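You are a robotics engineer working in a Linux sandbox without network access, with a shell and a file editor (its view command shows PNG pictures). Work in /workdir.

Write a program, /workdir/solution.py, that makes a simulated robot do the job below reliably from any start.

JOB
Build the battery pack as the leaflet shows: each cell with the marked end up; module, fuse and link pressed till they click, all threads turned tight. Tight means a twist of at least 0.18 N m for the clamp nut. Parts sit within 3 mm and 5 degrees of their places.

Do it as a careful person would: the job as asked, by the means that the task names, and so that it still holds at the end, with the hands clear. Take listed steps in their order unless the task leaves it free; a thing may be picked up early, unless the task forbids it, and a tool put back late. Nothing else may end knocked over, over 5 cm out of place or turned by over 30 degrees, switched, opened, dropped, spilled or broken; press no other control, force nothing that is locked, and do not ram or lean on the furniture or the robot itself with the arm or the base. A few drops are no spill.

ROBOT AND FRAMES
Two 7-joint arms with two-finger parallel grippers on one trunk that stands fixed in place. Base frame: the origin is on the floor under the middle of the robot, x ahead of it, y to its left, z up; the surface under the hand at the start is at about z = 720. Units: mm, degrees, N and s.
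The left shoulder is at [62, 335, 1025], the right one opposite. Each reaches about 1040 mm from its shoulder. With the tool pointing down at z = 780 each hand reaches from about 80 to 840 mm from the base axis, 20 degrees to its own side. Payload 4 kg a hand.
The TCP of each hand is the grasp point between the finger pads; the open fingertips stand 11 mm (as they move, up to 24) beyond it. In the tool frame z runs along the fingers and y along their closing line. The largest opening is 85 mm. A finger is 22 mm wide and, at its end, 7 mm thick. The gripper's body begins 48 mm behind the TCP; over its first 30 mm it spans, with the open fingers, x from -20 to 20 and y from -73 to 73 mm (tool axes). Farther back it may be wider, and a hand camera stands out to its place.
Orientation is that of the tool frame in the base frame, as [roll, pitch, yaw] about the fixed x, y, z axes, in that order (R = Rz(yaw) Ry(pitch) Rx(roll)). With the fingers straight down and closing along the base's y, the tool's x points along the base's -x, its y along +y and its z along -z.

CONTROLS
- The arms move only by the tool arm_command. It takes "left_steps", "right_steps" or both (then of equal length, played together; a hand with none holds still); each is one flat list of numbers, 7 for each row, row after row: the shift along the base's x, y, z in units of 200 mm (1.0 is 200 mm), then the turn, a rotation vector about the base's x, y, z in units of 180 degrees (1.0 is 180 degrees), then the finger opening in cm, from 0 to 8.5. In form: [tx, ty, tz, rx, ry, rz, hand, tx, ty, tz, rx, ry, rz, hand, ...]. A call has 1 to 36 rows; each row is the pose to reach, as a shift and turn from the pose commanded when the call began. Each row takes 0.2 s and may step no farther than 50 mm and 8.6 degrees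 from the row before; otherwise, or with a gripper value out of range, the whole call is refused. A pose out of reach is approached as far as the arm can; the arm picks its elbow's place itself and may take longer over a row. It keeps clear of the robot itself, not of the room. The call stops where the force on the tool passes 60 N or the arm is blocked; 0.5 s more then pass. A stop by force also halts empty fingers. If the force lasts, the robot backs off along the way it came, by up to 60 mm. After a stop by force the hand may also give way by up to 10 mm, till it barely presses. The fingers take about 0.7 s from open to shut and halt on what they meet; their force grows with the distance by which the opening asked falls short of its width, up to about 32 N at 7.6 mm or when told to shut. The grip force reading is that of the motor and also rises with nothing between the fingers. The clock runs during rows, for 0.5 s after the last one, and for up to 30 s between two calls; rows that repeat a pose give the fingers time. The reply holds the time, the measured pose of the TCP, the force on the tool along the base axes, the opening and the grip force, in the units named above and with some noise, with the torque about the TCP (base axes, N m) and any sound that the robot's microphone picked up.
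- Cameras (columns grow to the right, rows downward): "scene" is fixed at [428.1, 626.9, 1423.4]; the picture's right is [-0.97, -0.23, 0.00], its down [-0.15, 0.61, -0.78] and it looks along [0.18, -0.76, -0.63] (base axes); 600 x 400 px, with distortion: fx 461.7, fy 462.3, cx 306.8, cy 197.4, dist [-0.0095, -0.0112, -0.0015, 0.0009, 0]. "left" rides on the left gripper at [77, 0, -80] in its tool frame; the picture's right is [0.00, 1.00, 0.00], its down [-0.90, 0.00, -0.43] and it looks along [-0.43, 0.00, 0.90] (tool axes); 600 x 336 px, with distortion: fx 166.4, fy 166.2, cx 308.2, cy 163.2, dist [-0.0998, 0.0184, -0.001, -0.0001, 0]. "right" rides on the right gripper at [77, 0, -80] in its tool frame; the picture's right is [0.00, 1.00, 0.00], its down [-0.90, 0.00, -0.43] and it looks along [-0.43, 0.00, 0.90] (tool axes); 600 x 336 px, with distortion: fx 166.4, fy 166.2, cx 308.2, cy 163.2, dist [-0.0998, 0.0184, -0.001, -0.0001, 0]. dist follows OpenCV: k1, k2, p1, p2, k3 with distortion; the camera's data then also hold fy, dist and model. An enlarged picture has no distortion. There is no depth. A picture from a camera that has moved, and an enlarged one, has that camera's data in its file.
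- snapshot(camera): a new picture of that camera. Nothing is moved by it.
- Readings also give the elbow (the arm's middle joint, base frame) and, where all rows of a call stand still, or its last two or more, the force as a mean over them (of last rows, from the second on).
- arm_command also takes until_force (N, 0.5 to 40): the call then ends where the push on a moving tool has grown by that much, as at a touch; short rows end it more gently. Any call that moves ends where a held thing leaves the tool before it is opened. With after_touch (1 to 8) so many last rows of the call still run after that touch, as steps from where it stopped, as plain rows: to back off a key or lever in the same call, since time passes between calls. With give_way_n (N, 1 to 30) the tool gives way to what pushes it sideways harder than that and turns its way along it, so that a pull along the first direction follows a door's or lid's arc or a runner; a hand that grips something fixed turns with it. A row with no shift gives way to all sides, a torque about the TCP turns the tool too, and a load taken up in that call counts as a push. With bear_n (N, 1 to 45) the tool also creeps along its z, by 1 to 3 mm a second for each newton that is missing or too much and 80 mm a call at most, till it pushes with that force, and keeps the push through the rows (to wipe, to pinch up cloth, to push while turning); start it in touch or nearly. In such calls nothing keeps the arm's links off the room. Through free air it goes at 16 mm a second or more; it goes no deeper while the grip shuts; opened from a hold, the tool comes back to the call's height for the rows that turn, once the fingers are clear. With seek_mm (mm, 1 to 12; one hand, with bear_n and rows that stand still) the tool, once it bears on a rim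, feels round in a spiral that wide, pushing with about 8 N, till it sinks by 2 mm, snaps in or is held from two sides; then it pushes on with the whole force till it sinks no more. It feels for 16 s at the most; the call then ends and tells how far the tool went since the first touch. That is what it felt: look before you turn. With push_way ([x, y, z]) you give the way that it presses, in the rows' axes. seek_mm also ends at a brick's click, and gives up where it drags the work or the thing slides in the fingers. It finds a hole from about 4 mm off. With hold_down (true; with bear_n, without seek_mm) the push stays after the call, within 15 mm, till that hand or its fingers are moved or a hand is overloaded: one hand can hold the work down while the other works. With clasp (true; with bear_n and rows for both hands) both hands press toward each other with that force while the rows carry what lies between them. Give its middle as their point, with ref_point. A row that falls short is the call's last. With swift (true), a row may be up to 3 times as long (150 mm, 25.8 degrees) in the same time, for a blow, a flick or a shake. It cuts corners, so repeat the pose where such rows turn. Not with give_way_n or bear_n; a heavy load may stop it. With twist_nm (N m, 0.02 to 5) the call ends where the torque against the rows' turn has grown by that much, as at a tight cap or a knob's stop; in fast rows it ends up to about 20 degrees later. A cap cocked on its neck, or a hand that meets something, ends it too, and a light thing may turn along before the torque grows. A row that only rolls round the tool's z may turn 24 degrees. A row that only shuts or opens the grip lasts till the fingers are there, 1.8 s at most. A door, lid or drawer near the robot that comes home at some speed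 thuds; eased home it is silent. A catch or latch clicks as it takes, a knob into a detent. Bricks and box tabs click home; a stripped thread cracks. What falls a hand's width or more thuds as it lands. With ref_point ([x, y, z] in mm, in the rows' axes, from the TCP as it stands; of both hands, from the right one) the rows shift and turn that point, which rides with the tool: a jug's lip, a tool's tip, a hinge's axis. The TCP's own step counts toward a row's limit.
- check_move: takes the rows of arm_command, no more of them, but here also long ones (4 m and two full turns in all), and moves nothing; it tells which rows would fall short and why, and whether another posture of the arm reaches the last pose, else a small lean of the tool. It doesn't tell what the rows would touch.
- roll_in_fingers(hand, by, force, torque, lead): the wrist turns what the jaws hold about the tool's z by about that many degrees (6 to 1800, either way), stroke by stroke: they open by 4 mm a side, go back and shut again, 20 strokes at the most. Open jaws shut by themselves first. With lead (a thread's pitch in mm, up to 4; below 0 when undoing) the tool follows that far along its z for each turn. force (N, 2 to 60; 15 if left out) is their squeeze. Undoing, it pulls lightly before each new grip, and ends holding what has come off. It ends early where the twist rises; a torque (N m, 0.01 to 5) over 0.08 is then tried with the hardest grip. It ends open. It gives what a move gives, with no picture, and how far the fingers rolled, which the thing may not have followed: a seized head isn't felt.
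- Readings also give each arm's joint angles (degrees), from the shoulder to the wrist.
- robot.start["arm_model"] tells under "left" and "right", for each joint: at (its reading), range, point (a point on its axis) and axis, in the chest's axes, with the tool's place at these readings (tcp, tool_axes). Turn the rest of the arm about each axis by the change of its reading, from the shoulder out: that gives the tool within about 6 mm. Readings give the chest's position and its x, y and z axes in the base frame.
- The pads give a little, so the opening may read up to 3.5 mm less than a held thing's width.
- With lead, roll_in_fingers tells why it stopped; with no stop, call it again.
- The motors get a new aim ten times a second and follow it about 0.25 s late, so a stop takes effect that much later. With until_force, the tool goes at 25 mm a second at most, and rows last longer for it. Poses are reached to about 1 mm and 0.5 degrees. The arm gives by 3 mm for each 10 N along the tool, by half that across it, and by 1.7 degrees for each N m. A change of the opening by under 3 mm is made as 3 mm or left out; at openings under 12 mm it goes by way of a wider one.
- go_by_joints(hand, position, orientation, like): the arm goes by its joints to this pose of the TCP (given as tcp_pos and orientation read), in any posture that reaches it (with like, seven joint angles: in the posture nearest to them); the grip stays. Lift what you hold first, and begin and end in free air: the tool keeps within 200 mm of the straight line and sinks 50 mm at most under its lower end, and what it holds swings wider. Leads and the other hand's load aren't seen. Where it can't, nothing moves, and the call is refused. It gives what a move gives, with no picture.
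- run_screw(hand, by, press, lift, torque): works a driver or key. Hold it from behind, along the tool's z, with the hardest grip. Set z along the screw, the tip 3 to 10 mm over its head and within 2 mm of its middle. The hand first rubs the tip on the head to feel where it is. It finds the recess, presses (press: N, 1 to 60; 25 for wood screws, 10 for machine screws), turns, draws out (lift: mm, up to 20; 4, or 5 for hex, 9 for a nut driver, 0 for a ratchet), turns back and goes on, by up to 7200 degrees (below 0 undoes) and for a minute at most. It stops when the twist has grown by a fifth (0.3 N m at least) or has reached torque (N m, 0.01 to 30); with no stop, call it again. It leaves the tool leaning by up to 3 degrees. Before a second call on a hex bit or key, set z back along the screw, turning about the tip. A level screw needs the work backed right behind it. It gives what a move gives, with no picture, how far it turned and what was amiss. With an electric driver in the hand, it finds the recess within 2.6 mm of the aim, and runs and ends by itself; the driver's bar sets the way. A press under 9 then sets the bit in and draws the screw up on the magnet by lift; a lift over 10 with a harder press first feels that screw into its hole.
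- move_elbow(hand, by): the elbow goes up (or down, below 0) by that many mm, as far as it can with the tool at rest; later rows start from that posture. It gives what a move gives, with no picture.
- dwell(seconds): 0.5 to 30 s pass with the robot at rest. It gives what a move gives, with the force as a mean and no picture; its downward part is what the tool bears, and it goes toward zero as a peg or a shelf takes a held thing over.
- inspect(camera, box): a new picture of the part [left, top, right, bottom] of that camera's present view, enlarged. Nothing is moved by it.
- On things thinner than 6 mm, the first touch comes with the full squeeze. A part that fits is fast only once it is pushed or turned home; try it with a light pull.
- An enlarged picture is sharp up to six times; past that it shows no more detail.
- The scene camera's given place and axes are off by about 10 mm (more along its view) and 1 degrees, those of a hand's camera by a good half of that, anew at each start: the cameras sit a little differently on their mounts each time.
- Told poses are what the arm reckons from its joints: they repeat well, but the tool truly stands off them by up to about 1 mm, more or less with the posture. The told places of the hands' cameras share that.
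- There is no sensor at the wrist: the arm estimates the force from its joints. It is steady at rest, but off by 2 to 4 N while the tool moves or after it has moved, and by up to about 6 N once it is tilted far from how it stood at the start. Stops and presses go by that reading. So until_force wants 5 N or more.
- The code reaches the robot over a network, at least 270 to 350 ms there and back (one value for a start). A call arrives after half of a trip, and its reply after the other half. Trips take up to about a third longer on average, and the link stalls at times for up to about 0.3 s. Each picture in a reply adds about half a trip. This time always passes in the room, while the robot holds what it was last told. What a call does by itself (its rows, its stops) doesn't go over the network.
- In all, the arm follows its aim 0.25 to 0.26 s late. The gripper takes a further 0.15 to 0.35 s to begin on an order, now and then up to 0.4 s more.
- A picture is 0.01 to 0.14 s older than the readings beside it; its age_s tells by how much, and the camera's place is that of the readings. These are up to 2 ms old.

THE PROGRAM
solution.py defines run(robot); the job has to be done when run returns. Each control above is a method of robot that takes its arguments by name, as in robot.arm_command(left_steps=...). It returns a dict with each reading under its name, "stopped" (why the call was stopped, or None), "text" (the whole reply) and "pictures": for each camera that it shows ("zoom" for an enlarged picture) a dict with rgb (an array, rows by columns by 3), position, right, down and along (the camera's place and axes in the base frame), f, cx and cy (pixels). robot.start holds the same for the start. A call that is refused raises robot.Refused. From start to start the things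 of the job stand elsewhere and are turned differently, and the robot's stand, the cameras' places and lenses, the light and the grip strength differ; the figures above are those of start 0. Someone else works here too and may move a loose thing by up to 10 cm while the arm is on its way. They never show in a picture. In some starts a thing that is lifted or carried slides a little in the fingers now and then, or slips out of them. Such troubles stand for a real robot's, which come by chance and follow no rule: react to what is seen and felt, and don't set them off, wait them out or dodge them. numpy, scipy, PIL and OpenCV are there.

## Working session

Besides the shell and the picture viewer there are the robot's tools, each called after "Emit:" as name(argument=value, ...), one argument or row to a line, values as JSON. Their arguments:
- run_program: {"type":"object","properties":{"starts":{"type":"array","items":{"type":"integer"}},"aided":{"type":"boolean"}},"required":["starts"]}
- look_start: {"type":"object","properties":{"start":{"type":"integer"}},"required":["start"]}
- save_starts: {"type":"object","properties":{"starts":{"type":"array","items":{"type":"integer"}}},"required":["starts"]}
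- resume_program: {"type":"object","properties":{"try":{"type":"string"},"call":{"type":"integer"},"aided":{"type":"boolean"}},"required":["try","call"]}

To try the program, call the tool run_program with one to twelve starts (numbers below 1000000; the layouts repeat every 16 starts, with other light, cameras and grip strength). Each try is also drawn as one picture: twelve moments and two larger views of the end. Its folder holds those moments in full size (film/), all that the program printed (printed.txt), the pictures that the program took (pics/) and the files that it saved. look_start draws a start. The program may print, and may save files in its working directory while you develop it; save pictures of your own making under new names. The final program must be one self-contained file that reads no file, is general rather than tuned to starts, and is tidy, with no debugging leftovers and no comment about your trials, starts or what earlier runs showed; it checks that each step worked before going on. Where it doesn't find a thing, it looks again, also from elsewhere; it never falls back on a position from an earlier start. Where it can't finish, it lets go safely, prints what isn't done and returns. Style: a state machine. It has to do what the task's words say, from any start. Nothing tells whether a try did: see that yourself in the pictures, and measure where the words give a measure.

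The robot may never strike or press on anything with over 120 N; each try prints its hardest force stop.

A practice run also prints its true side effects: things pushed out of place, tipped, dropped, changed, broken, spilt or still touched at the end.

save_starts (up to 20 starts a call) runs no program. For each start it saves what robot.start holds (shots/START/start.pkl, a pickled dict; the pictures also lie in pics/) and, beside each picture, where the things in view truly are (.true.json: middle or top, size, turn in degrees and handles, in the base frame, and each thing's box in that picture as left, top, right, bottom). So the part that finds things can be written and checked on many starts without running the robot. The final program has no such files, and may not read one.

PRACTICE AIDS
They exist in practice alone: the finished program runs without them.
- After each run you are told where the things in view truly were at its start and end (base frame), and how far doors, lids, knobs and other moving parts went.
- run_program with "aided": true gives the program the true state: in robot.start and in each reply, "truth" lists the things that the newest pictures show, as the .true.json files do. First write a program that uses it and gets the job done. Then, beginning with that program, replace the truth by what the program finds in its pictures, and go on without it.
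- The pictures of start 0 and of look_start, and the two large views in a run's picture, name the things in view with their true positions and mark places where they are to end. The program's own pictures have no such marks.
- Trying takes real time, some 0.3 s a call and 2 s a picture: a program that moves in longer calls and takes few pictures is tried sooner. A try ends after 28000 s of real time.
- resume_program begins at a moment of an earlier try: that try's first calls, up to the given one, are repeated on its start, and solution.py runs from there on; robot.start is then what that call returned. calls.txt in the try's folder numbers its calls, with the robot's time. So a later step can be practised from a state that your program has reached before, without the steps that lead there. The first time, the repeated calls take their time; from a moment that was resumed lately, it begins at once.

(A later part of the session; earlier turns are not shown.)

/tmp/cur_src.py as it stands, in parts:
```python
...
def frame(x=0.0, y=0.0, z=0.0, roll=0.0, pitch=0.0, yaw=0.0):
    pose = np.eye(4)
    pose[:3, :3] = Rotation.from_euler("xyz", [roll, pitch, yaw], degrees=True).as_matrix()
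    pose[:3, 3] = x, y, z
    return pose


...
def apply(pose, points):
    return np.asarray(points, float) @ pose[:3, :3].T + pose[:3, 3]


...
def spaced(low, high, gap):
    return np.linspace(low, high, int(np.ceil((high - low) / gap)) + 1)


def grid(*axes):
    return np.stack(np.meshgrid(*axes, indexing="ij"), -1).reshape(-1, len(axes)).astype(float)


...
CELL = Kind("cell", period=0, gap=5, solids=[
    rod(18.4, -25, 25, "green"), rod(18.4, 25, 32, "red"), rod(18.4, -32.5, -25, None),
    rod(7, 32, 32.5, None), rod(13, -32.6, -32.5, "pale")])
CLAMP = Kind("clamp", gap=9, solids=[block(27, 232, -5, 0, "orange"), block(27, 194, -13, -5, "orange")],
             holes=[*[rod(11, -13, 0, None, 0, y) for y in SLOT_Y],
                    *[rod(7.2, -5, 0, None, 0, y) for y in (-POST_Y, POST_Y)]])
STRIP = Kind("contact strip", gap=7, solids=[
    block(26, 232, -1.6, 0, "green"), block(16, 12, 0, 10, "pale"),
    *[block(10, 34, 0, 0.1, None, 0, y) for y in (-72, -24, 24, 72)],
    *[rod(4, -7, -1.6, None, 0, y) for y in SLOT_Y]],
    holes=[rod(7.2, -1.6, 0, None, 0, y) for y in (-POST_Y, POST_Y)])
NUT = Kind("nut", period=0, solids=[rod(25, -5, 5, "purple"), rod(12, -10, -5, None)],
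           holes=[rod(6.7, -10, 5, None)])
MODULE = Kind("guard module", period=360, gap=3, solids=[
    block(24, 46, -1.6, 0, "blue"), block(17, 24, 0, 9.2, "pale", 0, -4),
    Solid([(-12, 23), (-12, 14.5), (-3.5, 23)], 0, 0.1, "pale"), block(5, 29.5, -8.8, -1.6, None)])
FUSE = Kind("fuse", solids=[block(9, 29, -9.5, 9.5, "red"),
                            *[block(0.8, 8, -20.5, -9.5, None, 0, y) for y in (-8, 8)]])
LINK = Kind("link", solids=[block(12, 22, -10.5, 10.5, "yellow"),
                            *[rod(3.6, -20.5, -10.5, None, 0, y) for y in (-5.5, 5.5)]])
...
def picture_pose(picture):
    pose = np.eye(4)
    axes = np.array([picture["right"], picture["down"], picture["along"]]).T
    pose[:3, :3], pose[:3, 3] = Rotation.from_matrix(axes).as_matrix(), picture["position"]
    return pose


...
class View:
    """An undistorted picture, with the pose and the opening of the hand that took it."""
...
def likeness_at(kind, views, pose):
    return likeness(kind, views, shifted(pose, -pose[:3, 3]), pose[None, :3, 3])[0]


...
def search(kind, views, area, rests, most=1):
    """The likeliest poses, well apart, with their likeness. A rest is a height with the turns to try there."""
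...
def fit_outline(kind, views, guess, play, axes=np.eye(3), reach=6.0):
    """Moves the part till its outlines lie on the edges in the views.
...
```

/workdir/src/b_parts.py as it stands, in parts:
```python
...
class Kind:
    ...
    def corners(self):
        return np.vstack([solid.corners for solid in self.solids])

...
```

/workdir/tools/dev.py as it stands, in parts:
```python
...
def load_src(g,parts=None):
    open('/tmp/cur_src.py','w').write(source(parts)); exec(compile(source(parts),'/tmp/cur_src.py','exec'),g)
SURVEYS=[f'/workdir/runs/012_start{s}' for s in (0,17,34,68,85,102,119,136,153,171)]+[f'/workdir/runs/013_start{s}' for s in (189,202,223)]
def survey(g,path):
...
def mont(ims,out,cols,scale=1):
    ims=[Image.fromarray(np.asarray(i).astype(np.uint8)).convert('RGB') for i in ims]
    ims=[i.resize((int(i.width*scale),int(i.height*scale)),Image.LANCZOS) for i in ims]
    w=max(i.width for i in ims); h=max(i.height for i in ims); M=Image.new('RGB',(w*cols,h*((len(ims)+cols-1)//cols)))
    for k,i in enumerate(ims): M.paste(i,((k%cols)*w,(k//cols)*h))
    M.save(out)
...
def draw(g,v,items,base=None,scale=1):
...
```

```bash
cd /workdir; cat src/d_hand.py; cat tools/dev.py tools/t_cal.py; cat /tmp/e.py
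```

```text
# ---------------------------------------------------------------- one arm with its gripper and camera

UPPER_ARM, FOREARM, WRIST_TO_TCP = 420.8, 314.4, 309.5
LONGEST_REACH = 727.0
ELBOW_SWINGS = np.arange(0.0, 61.0, 10.0)
ROW_SHIFT, ROW_TURN, MOST_ROWS = 45.0, 8.0, 36


def swing_and_twist(pose):
    """The tool's tilt from straight down as a rotation vector, and its turn about its own axis."""
    tilt = unit(np.cross(-UP, pose[:3, 2])) * angle(-UP, pose[:3, 2])
    upright = stepped(pose, np.r_[0, 0, 0, -tilt])
    return tilt, heading(upright) + 180


class Hand:
    def __init__(self, robot, name):
        self.robot, self.name = robot, name
        self.side = 1 if name == "left" else -1
        self.shoulder = np.array([62.0, 335.0 * self.side, 1025.0])
        self.reply = robot.start
        self.aim = self.pose
        self.opening = min(self.width, 85.0)
        self.camera = Camera(robot.start["pictures"][name], self.pose)

    def reading(self, key):
        return self.reply[f"{self.name}_{key}"]

    @property
    def pose(self):
        return frame(*self.reading("tcp_pos"), *self.reading("orientation"))

    @property
    def width(self):
        return self.reading("width")

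    # -- what the arm can reach

    def wrist_joints(self, poses):
        """Reach, and joints 5 to 7 for each swing of the elbow, at each of these tool poses."""
        along, closing = poses[:, None, :3, 2], poses[:, None, :3, 1]
        arm = poses[:, None, :3, 3] - WRIST_TO_TCP * along - self.shoulder
        reach = norm(arm, axis=-1, keepdims=True)
        way, length = arm / reach, np.clip(reach, 150, UPPER_ARM + FOREARM - 1)
        outward = self.side * unit(np.cross(UP, way))
        swings = np.radians(ELBOW_SWINGS)[:, None]
        aside = np.cos(swings) * self.side * np.cross(way, outward) + np.sin(swings) * outward
        ahead = (length ** 2 + UPPER_ARM ** 2 - FOREARM ** 2) / (2 * length)
        elbow = ahead * way + np.sqrt(UPPER_ARM ** 2 - ahead ** 2) * aside
        forearm = unit(length * way - elbow)
        hinge = unit(np.cross(forearm, along))
        return (reach[:, 0, 0], angle_about(forearm, unit(np.cross(elbow, forearm)), hinge),
                angle(forearm, along), self.side * angle_about(along, hinge, -closing))

    def strain(self, poses, unwound=False):
        """How awkward each pose is for the arm: 0 is easy, 1 is near a limit, over 4 out of reach."""
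        reach, fifth, sixth, seventh = self.wrist_joints(np.asarray(poses))
        if unwound:
            seventh = np.unwrap(seventh, period=360, axis=0)
            seventh += 360 * np.round((self.reading("joint angles")[6] - seventh[0]) / 360)
        wrist = (excess(np.abs(fifth), 80, 40) + excess(-sixth, -40, 12) + excess(sixth, 100, 7)
                 + excess(np.abs(seventh), 140, 15) + (ELBOW_SWINGS / 80) ** 2)
        return wrist.min(axis=1) + excess(reach, 690, 30) + excess(reach, 722, 3) + excess(-reach, -330, 35)

    def within_reach(self, pose, most=LONGEST_REACH - 10):
        """The pose, drawn toward the shoulder at its height as far as the reach demands."""
        arm = pose[:3, 3] - WRIST_TO_TCP * pose[:3, 2] - self.shoulder
        over = norm(arm[:2]) - np.sqrt(max(most ** 2 - arm[2] ** 2, 1))
        return shifted(pose, -max(over, 0) * unit(arm * [1, 1, 0]))

    def can_follow(self, poses):
        every = int(np.ceil(len(poses) / MOST_ROWS))
        reply = self.robot.check_move(**self.rows(poses[::-every][::-1]))
        return "fall short" not in reply["text"]

    # -- moving

    def rows(self, poses):
        scale = [200] * 3 + [180] * 3
        steps = [np.r_[step_between(self.aim, pose) / scale, self.opening / 10] for pose in poses]
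        return {f"{self.name}_steps": np.ravel(steps).tolist()}

    def follow(self, poses, **options):
        """Plays the poses as rows. Returns why the arm stopped, or None."""
        for first in range(0, len(poses), MOST_ROWS):
            part = poses[first:first + MOST_ROWS]
            self.reply = self.robot.arm_command(**self.rows(part), **options)
            self.aim = part[-1]
            if self.reply["stopped"] or "bear_n" in options or norm(self.pose[:3, 3] - self.aim[:3, 3]) > 4:
                self.aim = self.pose
            if self.reply["stopped"]:
                return self.reply["stopped"]
        return None

    def use(self, control, **arguments):
        self.reply = getattr(self.robot, control)(hand=self.name, **arguments)
        self.aim = self.pose

    @staticmethod
    def line(start, goal, shift=ROW_SHIFT):
        step = step_between(start, goal)
        count = max(1, int(np.ceil(max(norm(step[:3]) / shift, norm(step[3:]) / ROW_TURN))))
        return [stepped(start, step * (row + 1) / count) for row in range(count)]

    def move(self, goal, shift=ROW_SHIFT):
        """A straight move through free air."""
        stopped = self.follow(self.line(self.aim, goal, shift))
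        if stopped:
            raise Setback(f"the {self.name} arm was held up: {stopped}")

    def feel(self, goal, force=8, shift=3.0):
        """A slow straight move that ends at a touch. Tells whether there was one."""
        return bool(self.follow(self.line(self.aim, goal, shift), until_force=force))

    def set_opening(self, opening):
        self.opening = float(np.clip(opening, 0, 85))
        self.follow([self.aim])

    def routes(self, goal, floor, load):
        """Paths to the goal on which gripper and load cross above the floor, the easiest first."""
        points = np.vstack([box_corners(gripper_boxes(self.opening)), load])
        tilt, twist = swing_and_twist(self.aim)
        last_tilt, last_twist = swing_and_twist(goal)
        turn = (last_twist - twist + 180) % 360 - 180
        step, found = goal[:3, 3] - self.aim[:3, 3], []
        for turn in (turn, turn - np.copysign(360, turn)):
            count = int(np.ceil(max(norm(step) / 40, np.hypot(turn, norm(last_tilt - tilt)) / 7.5, 1)))
            path = [self.aim]
            for share in np.linspace(0, 1, count + 1):
                pose = pointing(self.aim[:3, 3] + share * step, twist + share * turn)
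                pose = stepped(pose, np.r_[0, 0, 0, tilt + share * (last_tilt - tilt)])
                pose = shifted(pose, UP * max(floor - apply(pose, points)[:, 2].min(), 0))
                path += self.line(path[-1], self.within_reach(pose, LONGEST_REACH), 30 if share == 0 else ROW_SHIFT)
            path += self.line(path[-1], goal, 20)
            found.append((self.strain(path, unwound=True).max() + count / 30, path[1:]))
        return [path for _, path in sorted(found, key=lambda route: route[0])]

    def travel(self, goal, floor, load=np.zeros((0, 3))):
        """Goes up, across and down to the goal."""
        for path in self.routes(goal, floor, load):
            if self.can_follow(path):
                stopped = self.follow(path)
                if stopped:
                    raise Setback(f"the {self.name} arm was held up: {stopped}")
                return
        raise Setback(f"the {self.name} arm has no way to {goal[:3, 3].round()}")

    # -- looking

    def viewpoint(self, target, yaw, lean, height, aside=10.0):
        """Tool pose at this height from which the target lies that many degrees off the camera's axis."""
        pose = pointing((0, 0, height), yaw, lean)
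        eye = pose @ self.camera.on_tool
        sight = (eye @ frame(roll=aside))[:3, 2]
        spot = eye[:3, 3] + sight * (target[2] - eye[2, 3]) / sight[2]
        return self.within_reach(shifted(pose, target - spot))

    def look(self, points=None):
        """An enlarged picture that takes in these points, or all that the fingers leave free."""
        box = [100, 0, 500, 225] if points is None else self.camera.box_round(self.pose, points)
        picture = self.robot.inspect(camera=self.name, box=[float(edge) for edge in box])["pictures"]["zoom"]
        return View(picture, self.camera, self.pose, self.width)

import sys,pickle,glob,json,os
import numpy as np
from PIL import Image, ImageDraw
np.set_printoptions(precision=1,suppress=True,linewidth=200)
def source(parts=None):
    fs=sorted(glob.glob('/workdir/src/[a-y]_*.py'))
    return ''.join(open(f).read() for f in fs if parts is None or os.path.basename(f)[0] in parts)
def load_src(g,parts=None):
    open('/tmp/cur_src.py','w').write(source(parts)); exec(compile(source(parts),'/tmp/cur_src.py','exec'),g)
SURVEYS=[f'/workdir/runs/012_start{s}' for s in (0,17,34,68,85,102,119,136,153,171)]+[f'/workdir/runs/013_start{s}' for s in (189,202,223)]
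def survey(g,path):
    d=pickle.load(open(path+'/log.pkl','rb'))
    class R: start=d['start']
    hands={n:g['Hand'](R,n) for n in('left','right')}; views=[]
    for l in d['log']:
        v=g['View'].__new__(g['View']); v.__dict__.update(l['view']); v.camera=hands[l['hand']].camera; v.kind=l['kind']; v.hand=l['hand']; views.append(v)
    lay=int(path.split('start')[1])%16; T={}
    for t in d['start']['truth']: T[(t['name'],tuple(t['centre']))]=t
    return hands,views,list(T.values())
def mont(ims,out,cols,scale=1):
    ims=[Image.fromarray(np.asarray(i).astype(np.uint8)).convert('RGB') for i in ims]
    ims=[i.resize((int(i.width*scale),int(i.height*scale)),Image.LANCZOS) for i in ims]
    w=max(i.width for i in ims); h=max(i.height for i in ims); M=Image.new('RGB',(w*cols,h*((len(ims)+cols-1)//cols)))
    for k,i in enumerate(ims): M.paste(i,((k%cols)*w,(k//cols)*h))
    M.save(out)
PAL=np.load('/workdir/tools/pal.npy')
def draw(g,v,items,base=None,scale=1):
    import cv2
    im=np.ascontiguousarray((v.rgb if base is None else base).copy())
    if scale!=1: im=cv2.resize(im,None,fx=scale,fy=scale,interpolation=cv2.INTER_CUBIC)
    for kind,pose,col in items:
        for s in kind.solids:
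            px=(v.project(g['apply'](pose,s.corners))+.5)*scale-.5
            if np.abs(px).max()<1e4: cv2.polylines(im,[cv2.convexHull((px*16).astype(np.int32))],True,col,1,cv2.LINE_AA,4)
    return im
import sys,time; sys.path.insert(0,'/workdir/tools')
from dev import *
load_src(globals())
np.set_printoptions(precision=2)
out={}
for p in SURVEYS:
    H,V,T=survey(globals(),p); W=[v for v in V if v.kind=='wide']
    c=[t for t in T if t['name']=='pack cradle'][0]; tr=frame(*c['centre'][:2],732,yaw=c['yaw']+90)@frame(-2)
    print(p[-8:],tr[:2,3],heading(tr))
    for n,h in H.items():
        t=time.time()
        w=[v for v in W if v.hand==n][:2]; balance_colours(h.camera,w)
        sc,rough=search(CRADLE,[v for v in W if v.hand==n][2:3],grid(spaced(560,800,4),spaced(-300,300,4)),[(732,[frame(yaw=y) for y in spaced(-45,45,5)])])[0]
        S=[(v,sight_label(v,rough)) for v in V if v.hand==n and v.kind=='label']
        cr,miss=fit_label([(v,s[1]) for v,s in S if s],rough,h.camera)
        S2=[(v,read_marks(v,cr)) for v,s in S]
        cr,miss=fit_label(S2,shifted(cr,UP*(732-cr[2,3])),h.camera)
        each=np.array([step_between(cr,fit_label([s],cr)[0])[[0,1,2,5]] for s in S2 if len(s[1])>3])
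        print('  ',n[0],'%.2f'%sc,(rough-tr)[:2,3],[len(s[1]) if s else 0 for v,s in S],[len(s[1]) for s in S2],'cr',(cr-tr)[:3,3],'%.2f miss %.2f'%(heading(cr),miss),step_between(np.eye(4),h.camera.correction),np.abs(each).max(0),'%.1fs'%(time.time()-t))
        out[p,n]=(h.camera.correction,h.camera.gain,cr)
pickle.dump(out,open('/workdir/tools/cal.pkl','wb'))
import pickle
def run(robot):
    hands=[Hand(robot,n) for n in('left','right')]; log=[]
    c=[t for t in robot.start['truth'] if t['name']=='pack cradle'][0]
    cr=frame(c['centre'][0],c['centre'][1],732,yaw=c['yaw']+90)@frame(-2)
    lab=apply(cr,grid([-14,14],[-104,104],[0,22]))
    def keep(h,v,kind): log.append(dict(hand=h.name,kind=kind,view=dict(rgb=v.rgb,f=v.f,centre=v.centre,told=v.told,tool=v.tool,opening=v.opening),J=h.reading('joint angles')))
    for h in hands:
        if h.reading('joint angles')[1]<0:
            h.use('go_by_joints',position=[480,h.side*330,1040],orientation=[180,0,180+h.side*40],like=[-15,30,-20,80,10,75,120]); print(h.reading('joint angles'),h.reply['time_s'],h.reply['stopped'])
    hands[1].travel(pointing((450,-480,980)),850)
    for h in hands:
        s=h.side
        for p,y,l in [((600,s*400,910),0,0),((600,s*130,910),0,0)]:
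            h.travel(pointing(p,s*y,l),850); keep(h,h.look(),'wide')
        for y,l,dx,z in [(0,10,0,880),(45,25,0,890),(70,-10,-30,880),(110,-35,-30,880),(165,-25,-50,880)]:
            try: h.travel(h.viewpoint(cr[:3,3]+[dx,0,0],s*y,l,z),840)
            except Setback as e: print(e,y,l); continue
            keep(h,h.look(lab),'label'); keep(h,h.look(),'wide')
        for p,y,l in [((620,s*200,910),130,-15),((640,s*420,910),170,-15)]:
            h.travel(pointing(p,s*y,l),850); keep(h,h.look(),'wide')
        h.travel(pointing((450,s*480,980),s*90),850)
    pickle.dump(dict(log=log,start={k:v for k,v in robot.start.items()}),open('log.pkl','wb'))
```

View /workdir/start0/pics/000_scene.png

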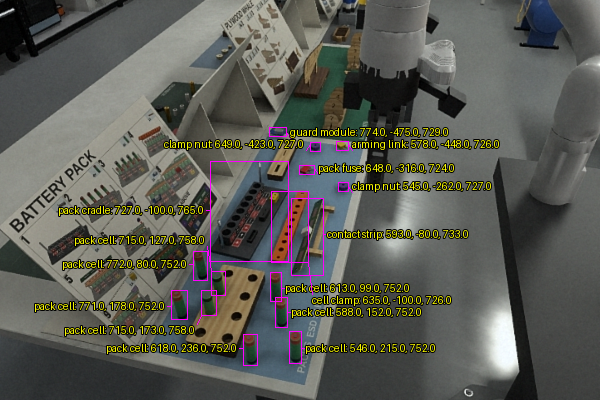

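```bash
cd /workdir; ls shots/0 shots/0/pics v | head -80; python3 - <<'E'
import pickle
d=pickle.load(open('runs/012_start0/log.pkl','rb'))
for t in d['start']['truth']: print(t)
E
```

```text
shots/0:
pics
start.pkl

shots/0/pics:
000_left.json
000_left.png
000_left.true.json
000_right.json
000_right.png
000_right.true.json
000_scene.json
000_scene.png
000_scene.true.json

v:
a.png
b.png
{'name': 'pack cradle', 'centre': [727.0, -100.0, 765.0], 'size': [240.0, 90.0, 91.0], 'yaw': -95.0, 'tilt': 0, 'foot_top_z': [720.0, 811.0]}
{'name': 'pack cell', 'centre': [618.0, 236.0, 752.0], 'size': [18.0, 18.0, 65.0], 'yaw': 120.0, 'tilt': 0, 'foot_top_z': [720.0, 785.0]}
{'name': 'pack cell', 'centre': [771.0, 178.0, 752.0], 'size': [18.0, 18.0, 65.0], 'yaw': -130.0, 'tilt': 0, 'foot_top_z': [720.0, 785.0]}
{'name': 'pack cell', 'centre': [546.0, 215.0, 752.0], 'size': [18.0, 18.0, 65.0], 'yaw': -146.0, 'tilt': 0, 'foot_top_z': [720.0, 785.0]}
{'name': 'pack cell', 'centre': [715.0, 173.0, 758.0], 'size': [18.0, 18.0, 65.0], 'yaw': -90.0, 'tilt': 180, 'foot_top_z': [726.0, 791.0]}
{'name': 'pack cell', 'centre': [613.0, 99.0, 752.0], 'size': [18.0, 18.0, 65.0], 'yaw': 98.0, 'tilt': 0, 'foot_top_z': [720.0, 785.0]}
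{'name': 'pack cell', 'centre': [715.0, 127.0, 758.0], 'size': [18.0, 18.0, 65.0], 'yaw': -90.0, 'tilt': 180, 'foot_top_z': [726.0, 791.0]}
{'name': 'pack cell', 'centre': [588.0, 152.0, 752.0], 'size': [18.0, 18.0, 65.0], 'yaw': -79.0, 'tilt': 0, 'foot_top_z': [720.0, 785.0]}
{'name': 'pack cell', 'centre': [772.0, 80.0, 752.0], 'size': [18.0, 18.0, 65.0], 'yaw': 18.0, 'tilt': 0, 'foot_top_z': [720.0, 785.0]}
{'name': 'cell clamp', 'centre': [635.0, -100.0, 726.0], 'size': [232.0, 27.0, 13.0], 'yaw': -90.0, 'tilt': 0, 'foot_top_z': [720.0, 733.0]}
{'name': 'contact strip', 'centre': [593.0, -80.0, 733.0], 'size': [232.0, 26.0, 17.0], 'yaw': 90.0, 'tilt': 42, 'foot_top_z': [718.0, 748.0]}
{'name': 'clamp nut', 'centre': [545.0, -262.0, 727.0], 'size': [26.0, 26.0, 15.0], 'yaw': -126.0, 'tilt': 0, 'foot_top_z': [720.0, 735.0]}
{'name': 'clamp nut', 'centre': [649.0, -423.0, 727.0], 'size': [26.0, 26.0, 15.0], 'yaw': -107.0, 'tilt': 0, 'foot_top_z': [720.0, 735.0]}
{'name': 'guard module', 'centre': [774.0, -475.0, 729.0], 'size': [46.0, 24.0, 18.0], 'yaw': 175.0, 'tilt': 0, 'foot_top_z': [720.0, 738.0]}
{'name': 'pack fuse', 'centre': [648.0, -316.0, 724.0], 'size': [29.0, 9.0, 30.0], 'yaw': 73.0, 'tilt': 90, 'foot_top_z': [720.0, 729.0]}
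{'name': 'arming link', 'centre': [578.0, -448.0, 726.0], 'size': [22.0, 12.0, 31.0], 'yaw': 50.0, 'tilt': 90, 'foot_top_z': [720.0, 732.0]}
```

```bash
cd /workdir; cat > /tmp/a.py <<'E'
import sys; sys.path.insert(0,'/workdir/tools')
from dev import *
load_src(globals())
H,V,T=survey(globals(),SURVEYS[0]); W=[v for v in V if v.kind=='wide']
print(len(W))
mont([W[i].rgb for i in (0,1,2,4,7,8,9,10,11,13,16,17)],'v/a.png',3)
E
python3 /tmp/a.py
```

```text
18
```

View /workdir/v/a.png

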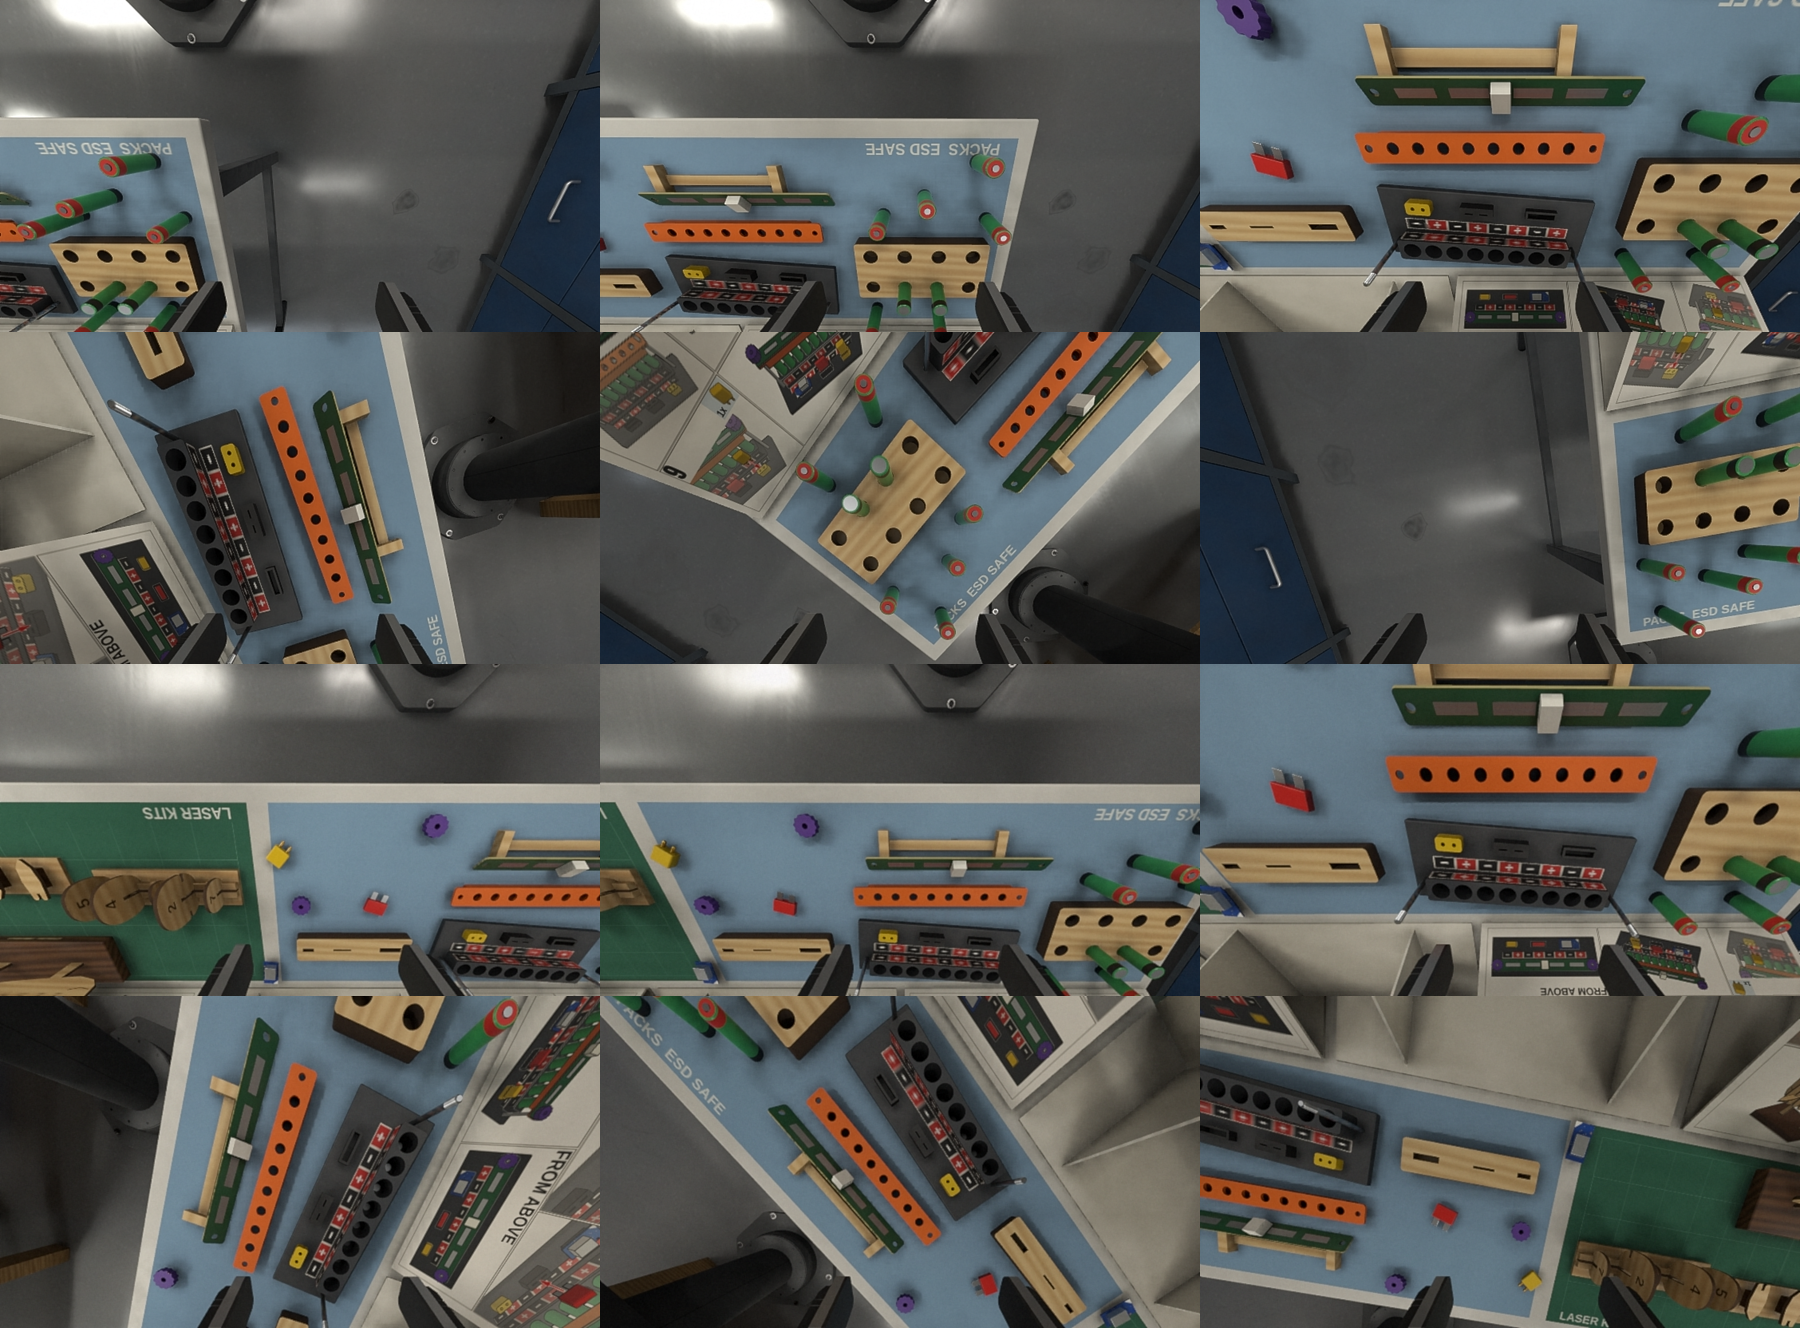

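```bash
cd /workdir; cat > tools/t_find.py <<'E'
import sys,time; sys.path.insert(0,'/workdir/tools')
from dev import *
load_src(globals())
cal=pickle.load(open('/workdir/tools/cal.pkl','rb'))
def load(p):
    H,V,T=survey(globals(),p)
    for n,h in H.items(): h.camera.correction,h.camera.gain,cr=cal[p,n]
    return H,[v for v in V if v.kind=='wide'],T,cr
NAMES={CELL:'pack cell',CLAMP:'cell clamp',STRIP:'contact strip',NUT:'clamp nut',MODULE:'guard module',FUSE:'pack fuse',LINK:'arming link'}
def turns(yaws,pitches=(0,)): return [frame(yaw=y,pitch=p) for y in yaws for p in pitches]
RESTS={
 CELL:[(z,turns([0],[0,180])) for z in (752.5,758.5)],
 CLAMP:[(733,turns(range(-90,90,4)))],
 STRIP:[(727,turns(range(-90,90,4),[-25,0,25])),(735,turns(range(-90,90,4),[-40,0,40]))],
 NUT:[(730,turns([0]))],
 MODULE:[(728.8,turns(range(0,360,15)))],
 FUSE:[(724.5,turns(range(0,360,15),[90]))],
 LINK:[(726,turns(range(0,360,15),[90]))]}
if __name__=='__main__':
  for p in SURVEYS[int(sys.argv[1]):int(sys.argv[2])]:
    H,W,T,cr=load(p); print(p[-8:])
    area=grid(spaced(460,800,3),spaced(-520,480,3))
    for kind,n in NAMES.items():
        t=time.time(); tt=[x for x in T if x['name']==n]
        f=search(kind,W,area,RESTS[kind],len(tt)+1); s=''
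        for sc,pose in f:
            c=apply(pose,(kind.corners.min(0)+kind.corners.max(0))/2)
            x=min(tt,key=lambda x:norm(np.array(x['centre'][:2])-c[:2]))
            s+=' | %.2f d%.0f'%(sc,norm(np.array(x['centre'])-c))
            if kind is CELL and (pose[2,2]<0)!=(x['tilt']>90): s+='F'
        print('  ',n,'%.1fs'%(time.time()-t),s)
E
python3 tools/t_find.py 0 3
```

```text
2_start0
   pack cell 0.9s  | 0.75 d2 | 0.73 d2 | 0.73 d2 | 0.73 d1 | 0.69 d2 | 0.68 d1 | 0.47 d2 | 0.45 d3 | 0.34 d17
   cell clamp 2.5s  | 0.69 d1 | 0.59 d19
   contact strip 11.2s  | 0.53 d421 | 0.52 d448
   clamp nut 0.3s  | 0.88 d2 | 0.83 d2 | 0.09 d19
   guard module 0.7s  | 0.41 d23 | 0.29 d19
   pack fuse 0.9s  | 0.86 d1 | 0.18 d19
   arming link 0.9s  | 0.70 d295 | 0.68 d2
_start17
   pack cell 0.9s  | 0.70 d3 | 0.65 d3 | 0.58 d5 | 0.52 d7 | 0.41 d1 | 0.39 d224 | 0.38 d9 | 0.38 d237 | 0.36 d222F
   cell clamp 2.7s  | 0.65 d3 | 0.55 d21
   contact strip 10.5s  | 0.61 d10 | 0.54 d461
   clamp nut 0.2s  | 0.81 d1 | 0.79 d1 | 0.15 d18
   guard module 0.7s  | 0.31 d15 | 0.30 d817
   pack fuse 0.9s  | 0.76 d1 | -0.06 d22
   arming link 1.1s  | 0.74 d2 | 0.68 d179
_start34
   pack cell 0.9s  | 0.76 d2 | 0.75 d1 | 0.70 d3 | 0.69 d1 | 0.68 d1 | 0.60 d1 | 0.47 d549F | 0.41 d556F | 0.41 d533F
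   cell clamp 2.7s  | 0.74 d2 | 0.66 d18
   contact strip 9.6s  | 0.56 d5 | 0.55 d561
   clamp nut 0.2s  | 0.88 d2 | 0.87 d3 | 0.16 d19
   guard module 0.7s  | 0.45 d1 | 0.31 d25
   pack fuse 0.7s  | 0.80 d2 | 0.14 d18
   arming link 0.9s  | 0.80 d8 | 0.16 d18
```

```bash
cd /workdir; python3 - <<'E'
import pickle
d=pickle.load(open('runs/006_start0/log.pkl','rb'))
print(type(d), len(d))
for i,l in enumerate(d if isinstance(d,list) else d['log']): print(i,{k:(v if isinstance(v,(str,int,float)) else type(v).__name__) for k,v in l.items()})
E
ls runs/006_start0/pics | head -80 | tr '\n' ' '
```

```text
<class 'list'> 29
0 {'cam': 'right', 'box': 'list', 'pic': 'dict', 'pose': 'tuple', 'name': 'cell clamp'}
1 {'cam': 'right', 'box': 'list', 'pic': 'dict', 'pose': 'tuple', 'name': 'cell clamp'}
2 {'cam': 'right', 'box': 'list', 'pic': 'dict', 'pose': 'tuple', 'name': 'cell clamp'}
3 {'cam': 'right', 'box': 'list', 'pic': 'dict', 'pose': 'tuple', 'name': 'cell clamp'}
4 {'cam': 'right', 'box': 'list', 'pic': 'dict', 'pose': 'tuple', 'name': 'cell clamp'}
5 {'cam': 'right', 'box': 'list', 'pic': 'dict', 'pose': 'tuple', 'name': 'contact strip'}
6 {'cam': 'right', 'box': 'list', 'pic': 'dict', 'pose': 'tuple', 'name': 'contact strip'}
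7 {'cam': 'right', 'box': 'list', 'pic': 'dict', 'pose': 'tuple', 'name': 'contact strip'}
8 {'cam': 'right', 'box': 'list', 'pic': 'dict', 'pose': 'tuple', 'name': 'contact strip'}
9 {'cam': 'right', 'box': 'list', 'pic': 'dict', 'pose': 'tuple', 'name': 'contact strip'}
10 {'cam': 'right', 'box': 'list', 'pic': 'dict', 'pose': 'tuple', 'name': 'clamp nut'}
11 {'cam': 'right', 'box': 'list', 'pic': 'dict', 'pose': 'tuple', 'name': 'clamp nut'}
12 {'cam': 'right', 'box': 'list', 'pic': 'dict', 'pose': 'tuple', 'name': 'clamp nut'}
13 {'cam': 'right', 'box': 'list', 'pic': 'dict', 'pose': 'tuple', 'name': 'clamp nut'}
14 {'cam': 'right', 'box': 'list', 'pic': 'dict', 'pose': 'tuple', 'name': 'clamp nut'}
15 {'cam': 'right', 'box': 'list', 'pic': 'dict', 'pose': 'tuple', 'name': 'guard module'}
16 {'cam': 'right', 'box': 'list', 'pic': 'dict', 'pose': 'tuple', 'name': 'guard module'}
17 {'cam': 'right', 'box': 'list', 'pic': 'dict', 'pose': 'tuple', 'name': 'guard module'}
18 {'cam': 'right', 'box': 'list', 'pic': 'dict', 'pose': 'tuple', 'name': 'guard module'}
19 {'cam': 'right', 'box': 'list', 'pic': 'dict', 'pose': 'tuple', 'name': 'pack fuse'}
20 {'cam': 'right', 'box': 'list', 'pic': 'dict', 'pose': 'tuple', 'name': 'pack fuse'}
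21 {'cam': 'right', 'box': 'list', 'pic': 'dict', 'pose': 'tuple', 'name': 'pack fuse'}
22 {'cam': 'right', 'box': 'list', 'pic': 'dict', 'pose': 'tuple', 'name': 'pack fuse'}
23 {'cam': 'right', 'box': 'list', 'pic': 'dict', 'pose': 'tuple', 'name': 'pack fuse'}
24 {'cam': 'right', 'box': 'list', 'pic': 'dict', 'pose': 'tuple', 'name': 'arming link'}
25 {'cam': 'right', 'box': 'list', 'pic': 'dict', 'pose': 'tuple', 'name': 'arming link'}
26 {'cam': 'right', 'box': 'list', 'pic': 'dict', 'pose': 'tuple', 'name': 'arming link'}
27 {'cam': 'right', 'box': 'list', 'pic': 'dict', 'pose': 'tuple', 'name': 'arming link'}
28 {'cam': 'right', 'box': 'list', 'pic': 'dict', 'pose': 'tuple', 'name': 'arming link'}
000_left.json 000_left.png 000_right.json 000_right.png 000_scene.json 000_scene.png 004_zoom.json 004_zoom.png 006_zoom.json 006_zoom.png 009_zoom.json 009_zoom.png 011_zoom.json 011_zoom.png 014_zoom.json 014_zoom.png 017_zoom.json 017_zoom.png 020_zoom.json 020_zoom.png 022_zoom.json 022_zoom.png 025_zoom.json 025_zoom.png 028_zoom.json 028_zoom.png 031_zoom.json 031_zoom.png 034_zoom.json 034_zoom.png 037_zoom.json 037_zoom.png 039_zoom.json 039_zoom.png 042_zoom.json 042_zoom.png 046_zoom.json 046_zoom.png 048_zoom.json 048_zoom.png 051_zoom.json 051_zoom.png 053_zoom.json 053_zoom.png 057_zoom.json 057_zoom.png 060_zoom.json 060_zoom.png 062_zoom.json 062_zoom.png 065_zoom.json 065_zoom.png 068_zoom.json 068_zoom.png 071_zoom.json 071_zoom.png 074_zoom.json 074_zoom.png 076_zoom.json 076_zoom.png 079_zoom.json 079_zoom.png 081_zoom.json 081_zoom.png 
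```

```bash
cd /workdir; cat > tools/t_close.py <<'E'
import sys,time; sys.path.insert(0,'/workdir/tools')
from t_find import *
H,W,T,cr=load(SURVEYS[0]); cam=H['right'].camera
d=pickle.load(open('/workdir/runs/006_start0/log.pkl','rb'))
def mk(l):
    tool=picture_pose(l['pic'])@inv(cam.told)
    return View(l['pic'],cam,tool,85)
CV={}
for l in d: CV.setdefault(l['name'],[]).append(mk(l))
if __name__=='__main__':
  ims=[]
  for kind,n in NAMES.items():
    if n not in CV or n.split()[-1] not in sys.argv: continue
    V=CV[n]; tt=[x for x in T if x['name']==n]
    best=max([search(kind,V,np.array(x['centre'][:2])+grid(spaced(-12,12,2),spaced(-12,12,2)),RESTS[kind]) or [(-1,None)] for x in tt],key=lambda f:f[0][0])[0]
    pose,share=fit_outline(kind,V,best[1],[10,10,5,10,10,10])
    print(n,'%.2f %.2f share %.2f'%(best[0],likeness_at(kind,V,pose),share),pose[:3,3],Rotation.from_matrix(pose[:3,:3]).as_euler('xyz',degrees=True),tt[0]['centre'],tt[0]['yaw'])
    for v in V:
        ims.append(draw(globals(),v,[(kind,pose,(255,255,0))]))
  mont(ims,'/workdir/v/a.png',3)
E
python3 tools/t_close.py strip module clamp
```

```text
cell clamp 0.74 0.86 share 0.71 [634.6 -99.2 731.8] [ 0.  -4.8 -0. ] [635.0, -100.0, 726.0] -90.0
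contact strip 0.45 0.59 share 0.47 [591.9 -81.  730.2] [ 0.3 46.1  0.1] [593.0, -80.0, 733.0] 90.0
guard module 0.42 0.67 share 0.64 [ 774.2 -474.6  727.7] [ -0.1  -0.3 -95.5] [774.0, -475.0, 729.0] 175.0
```

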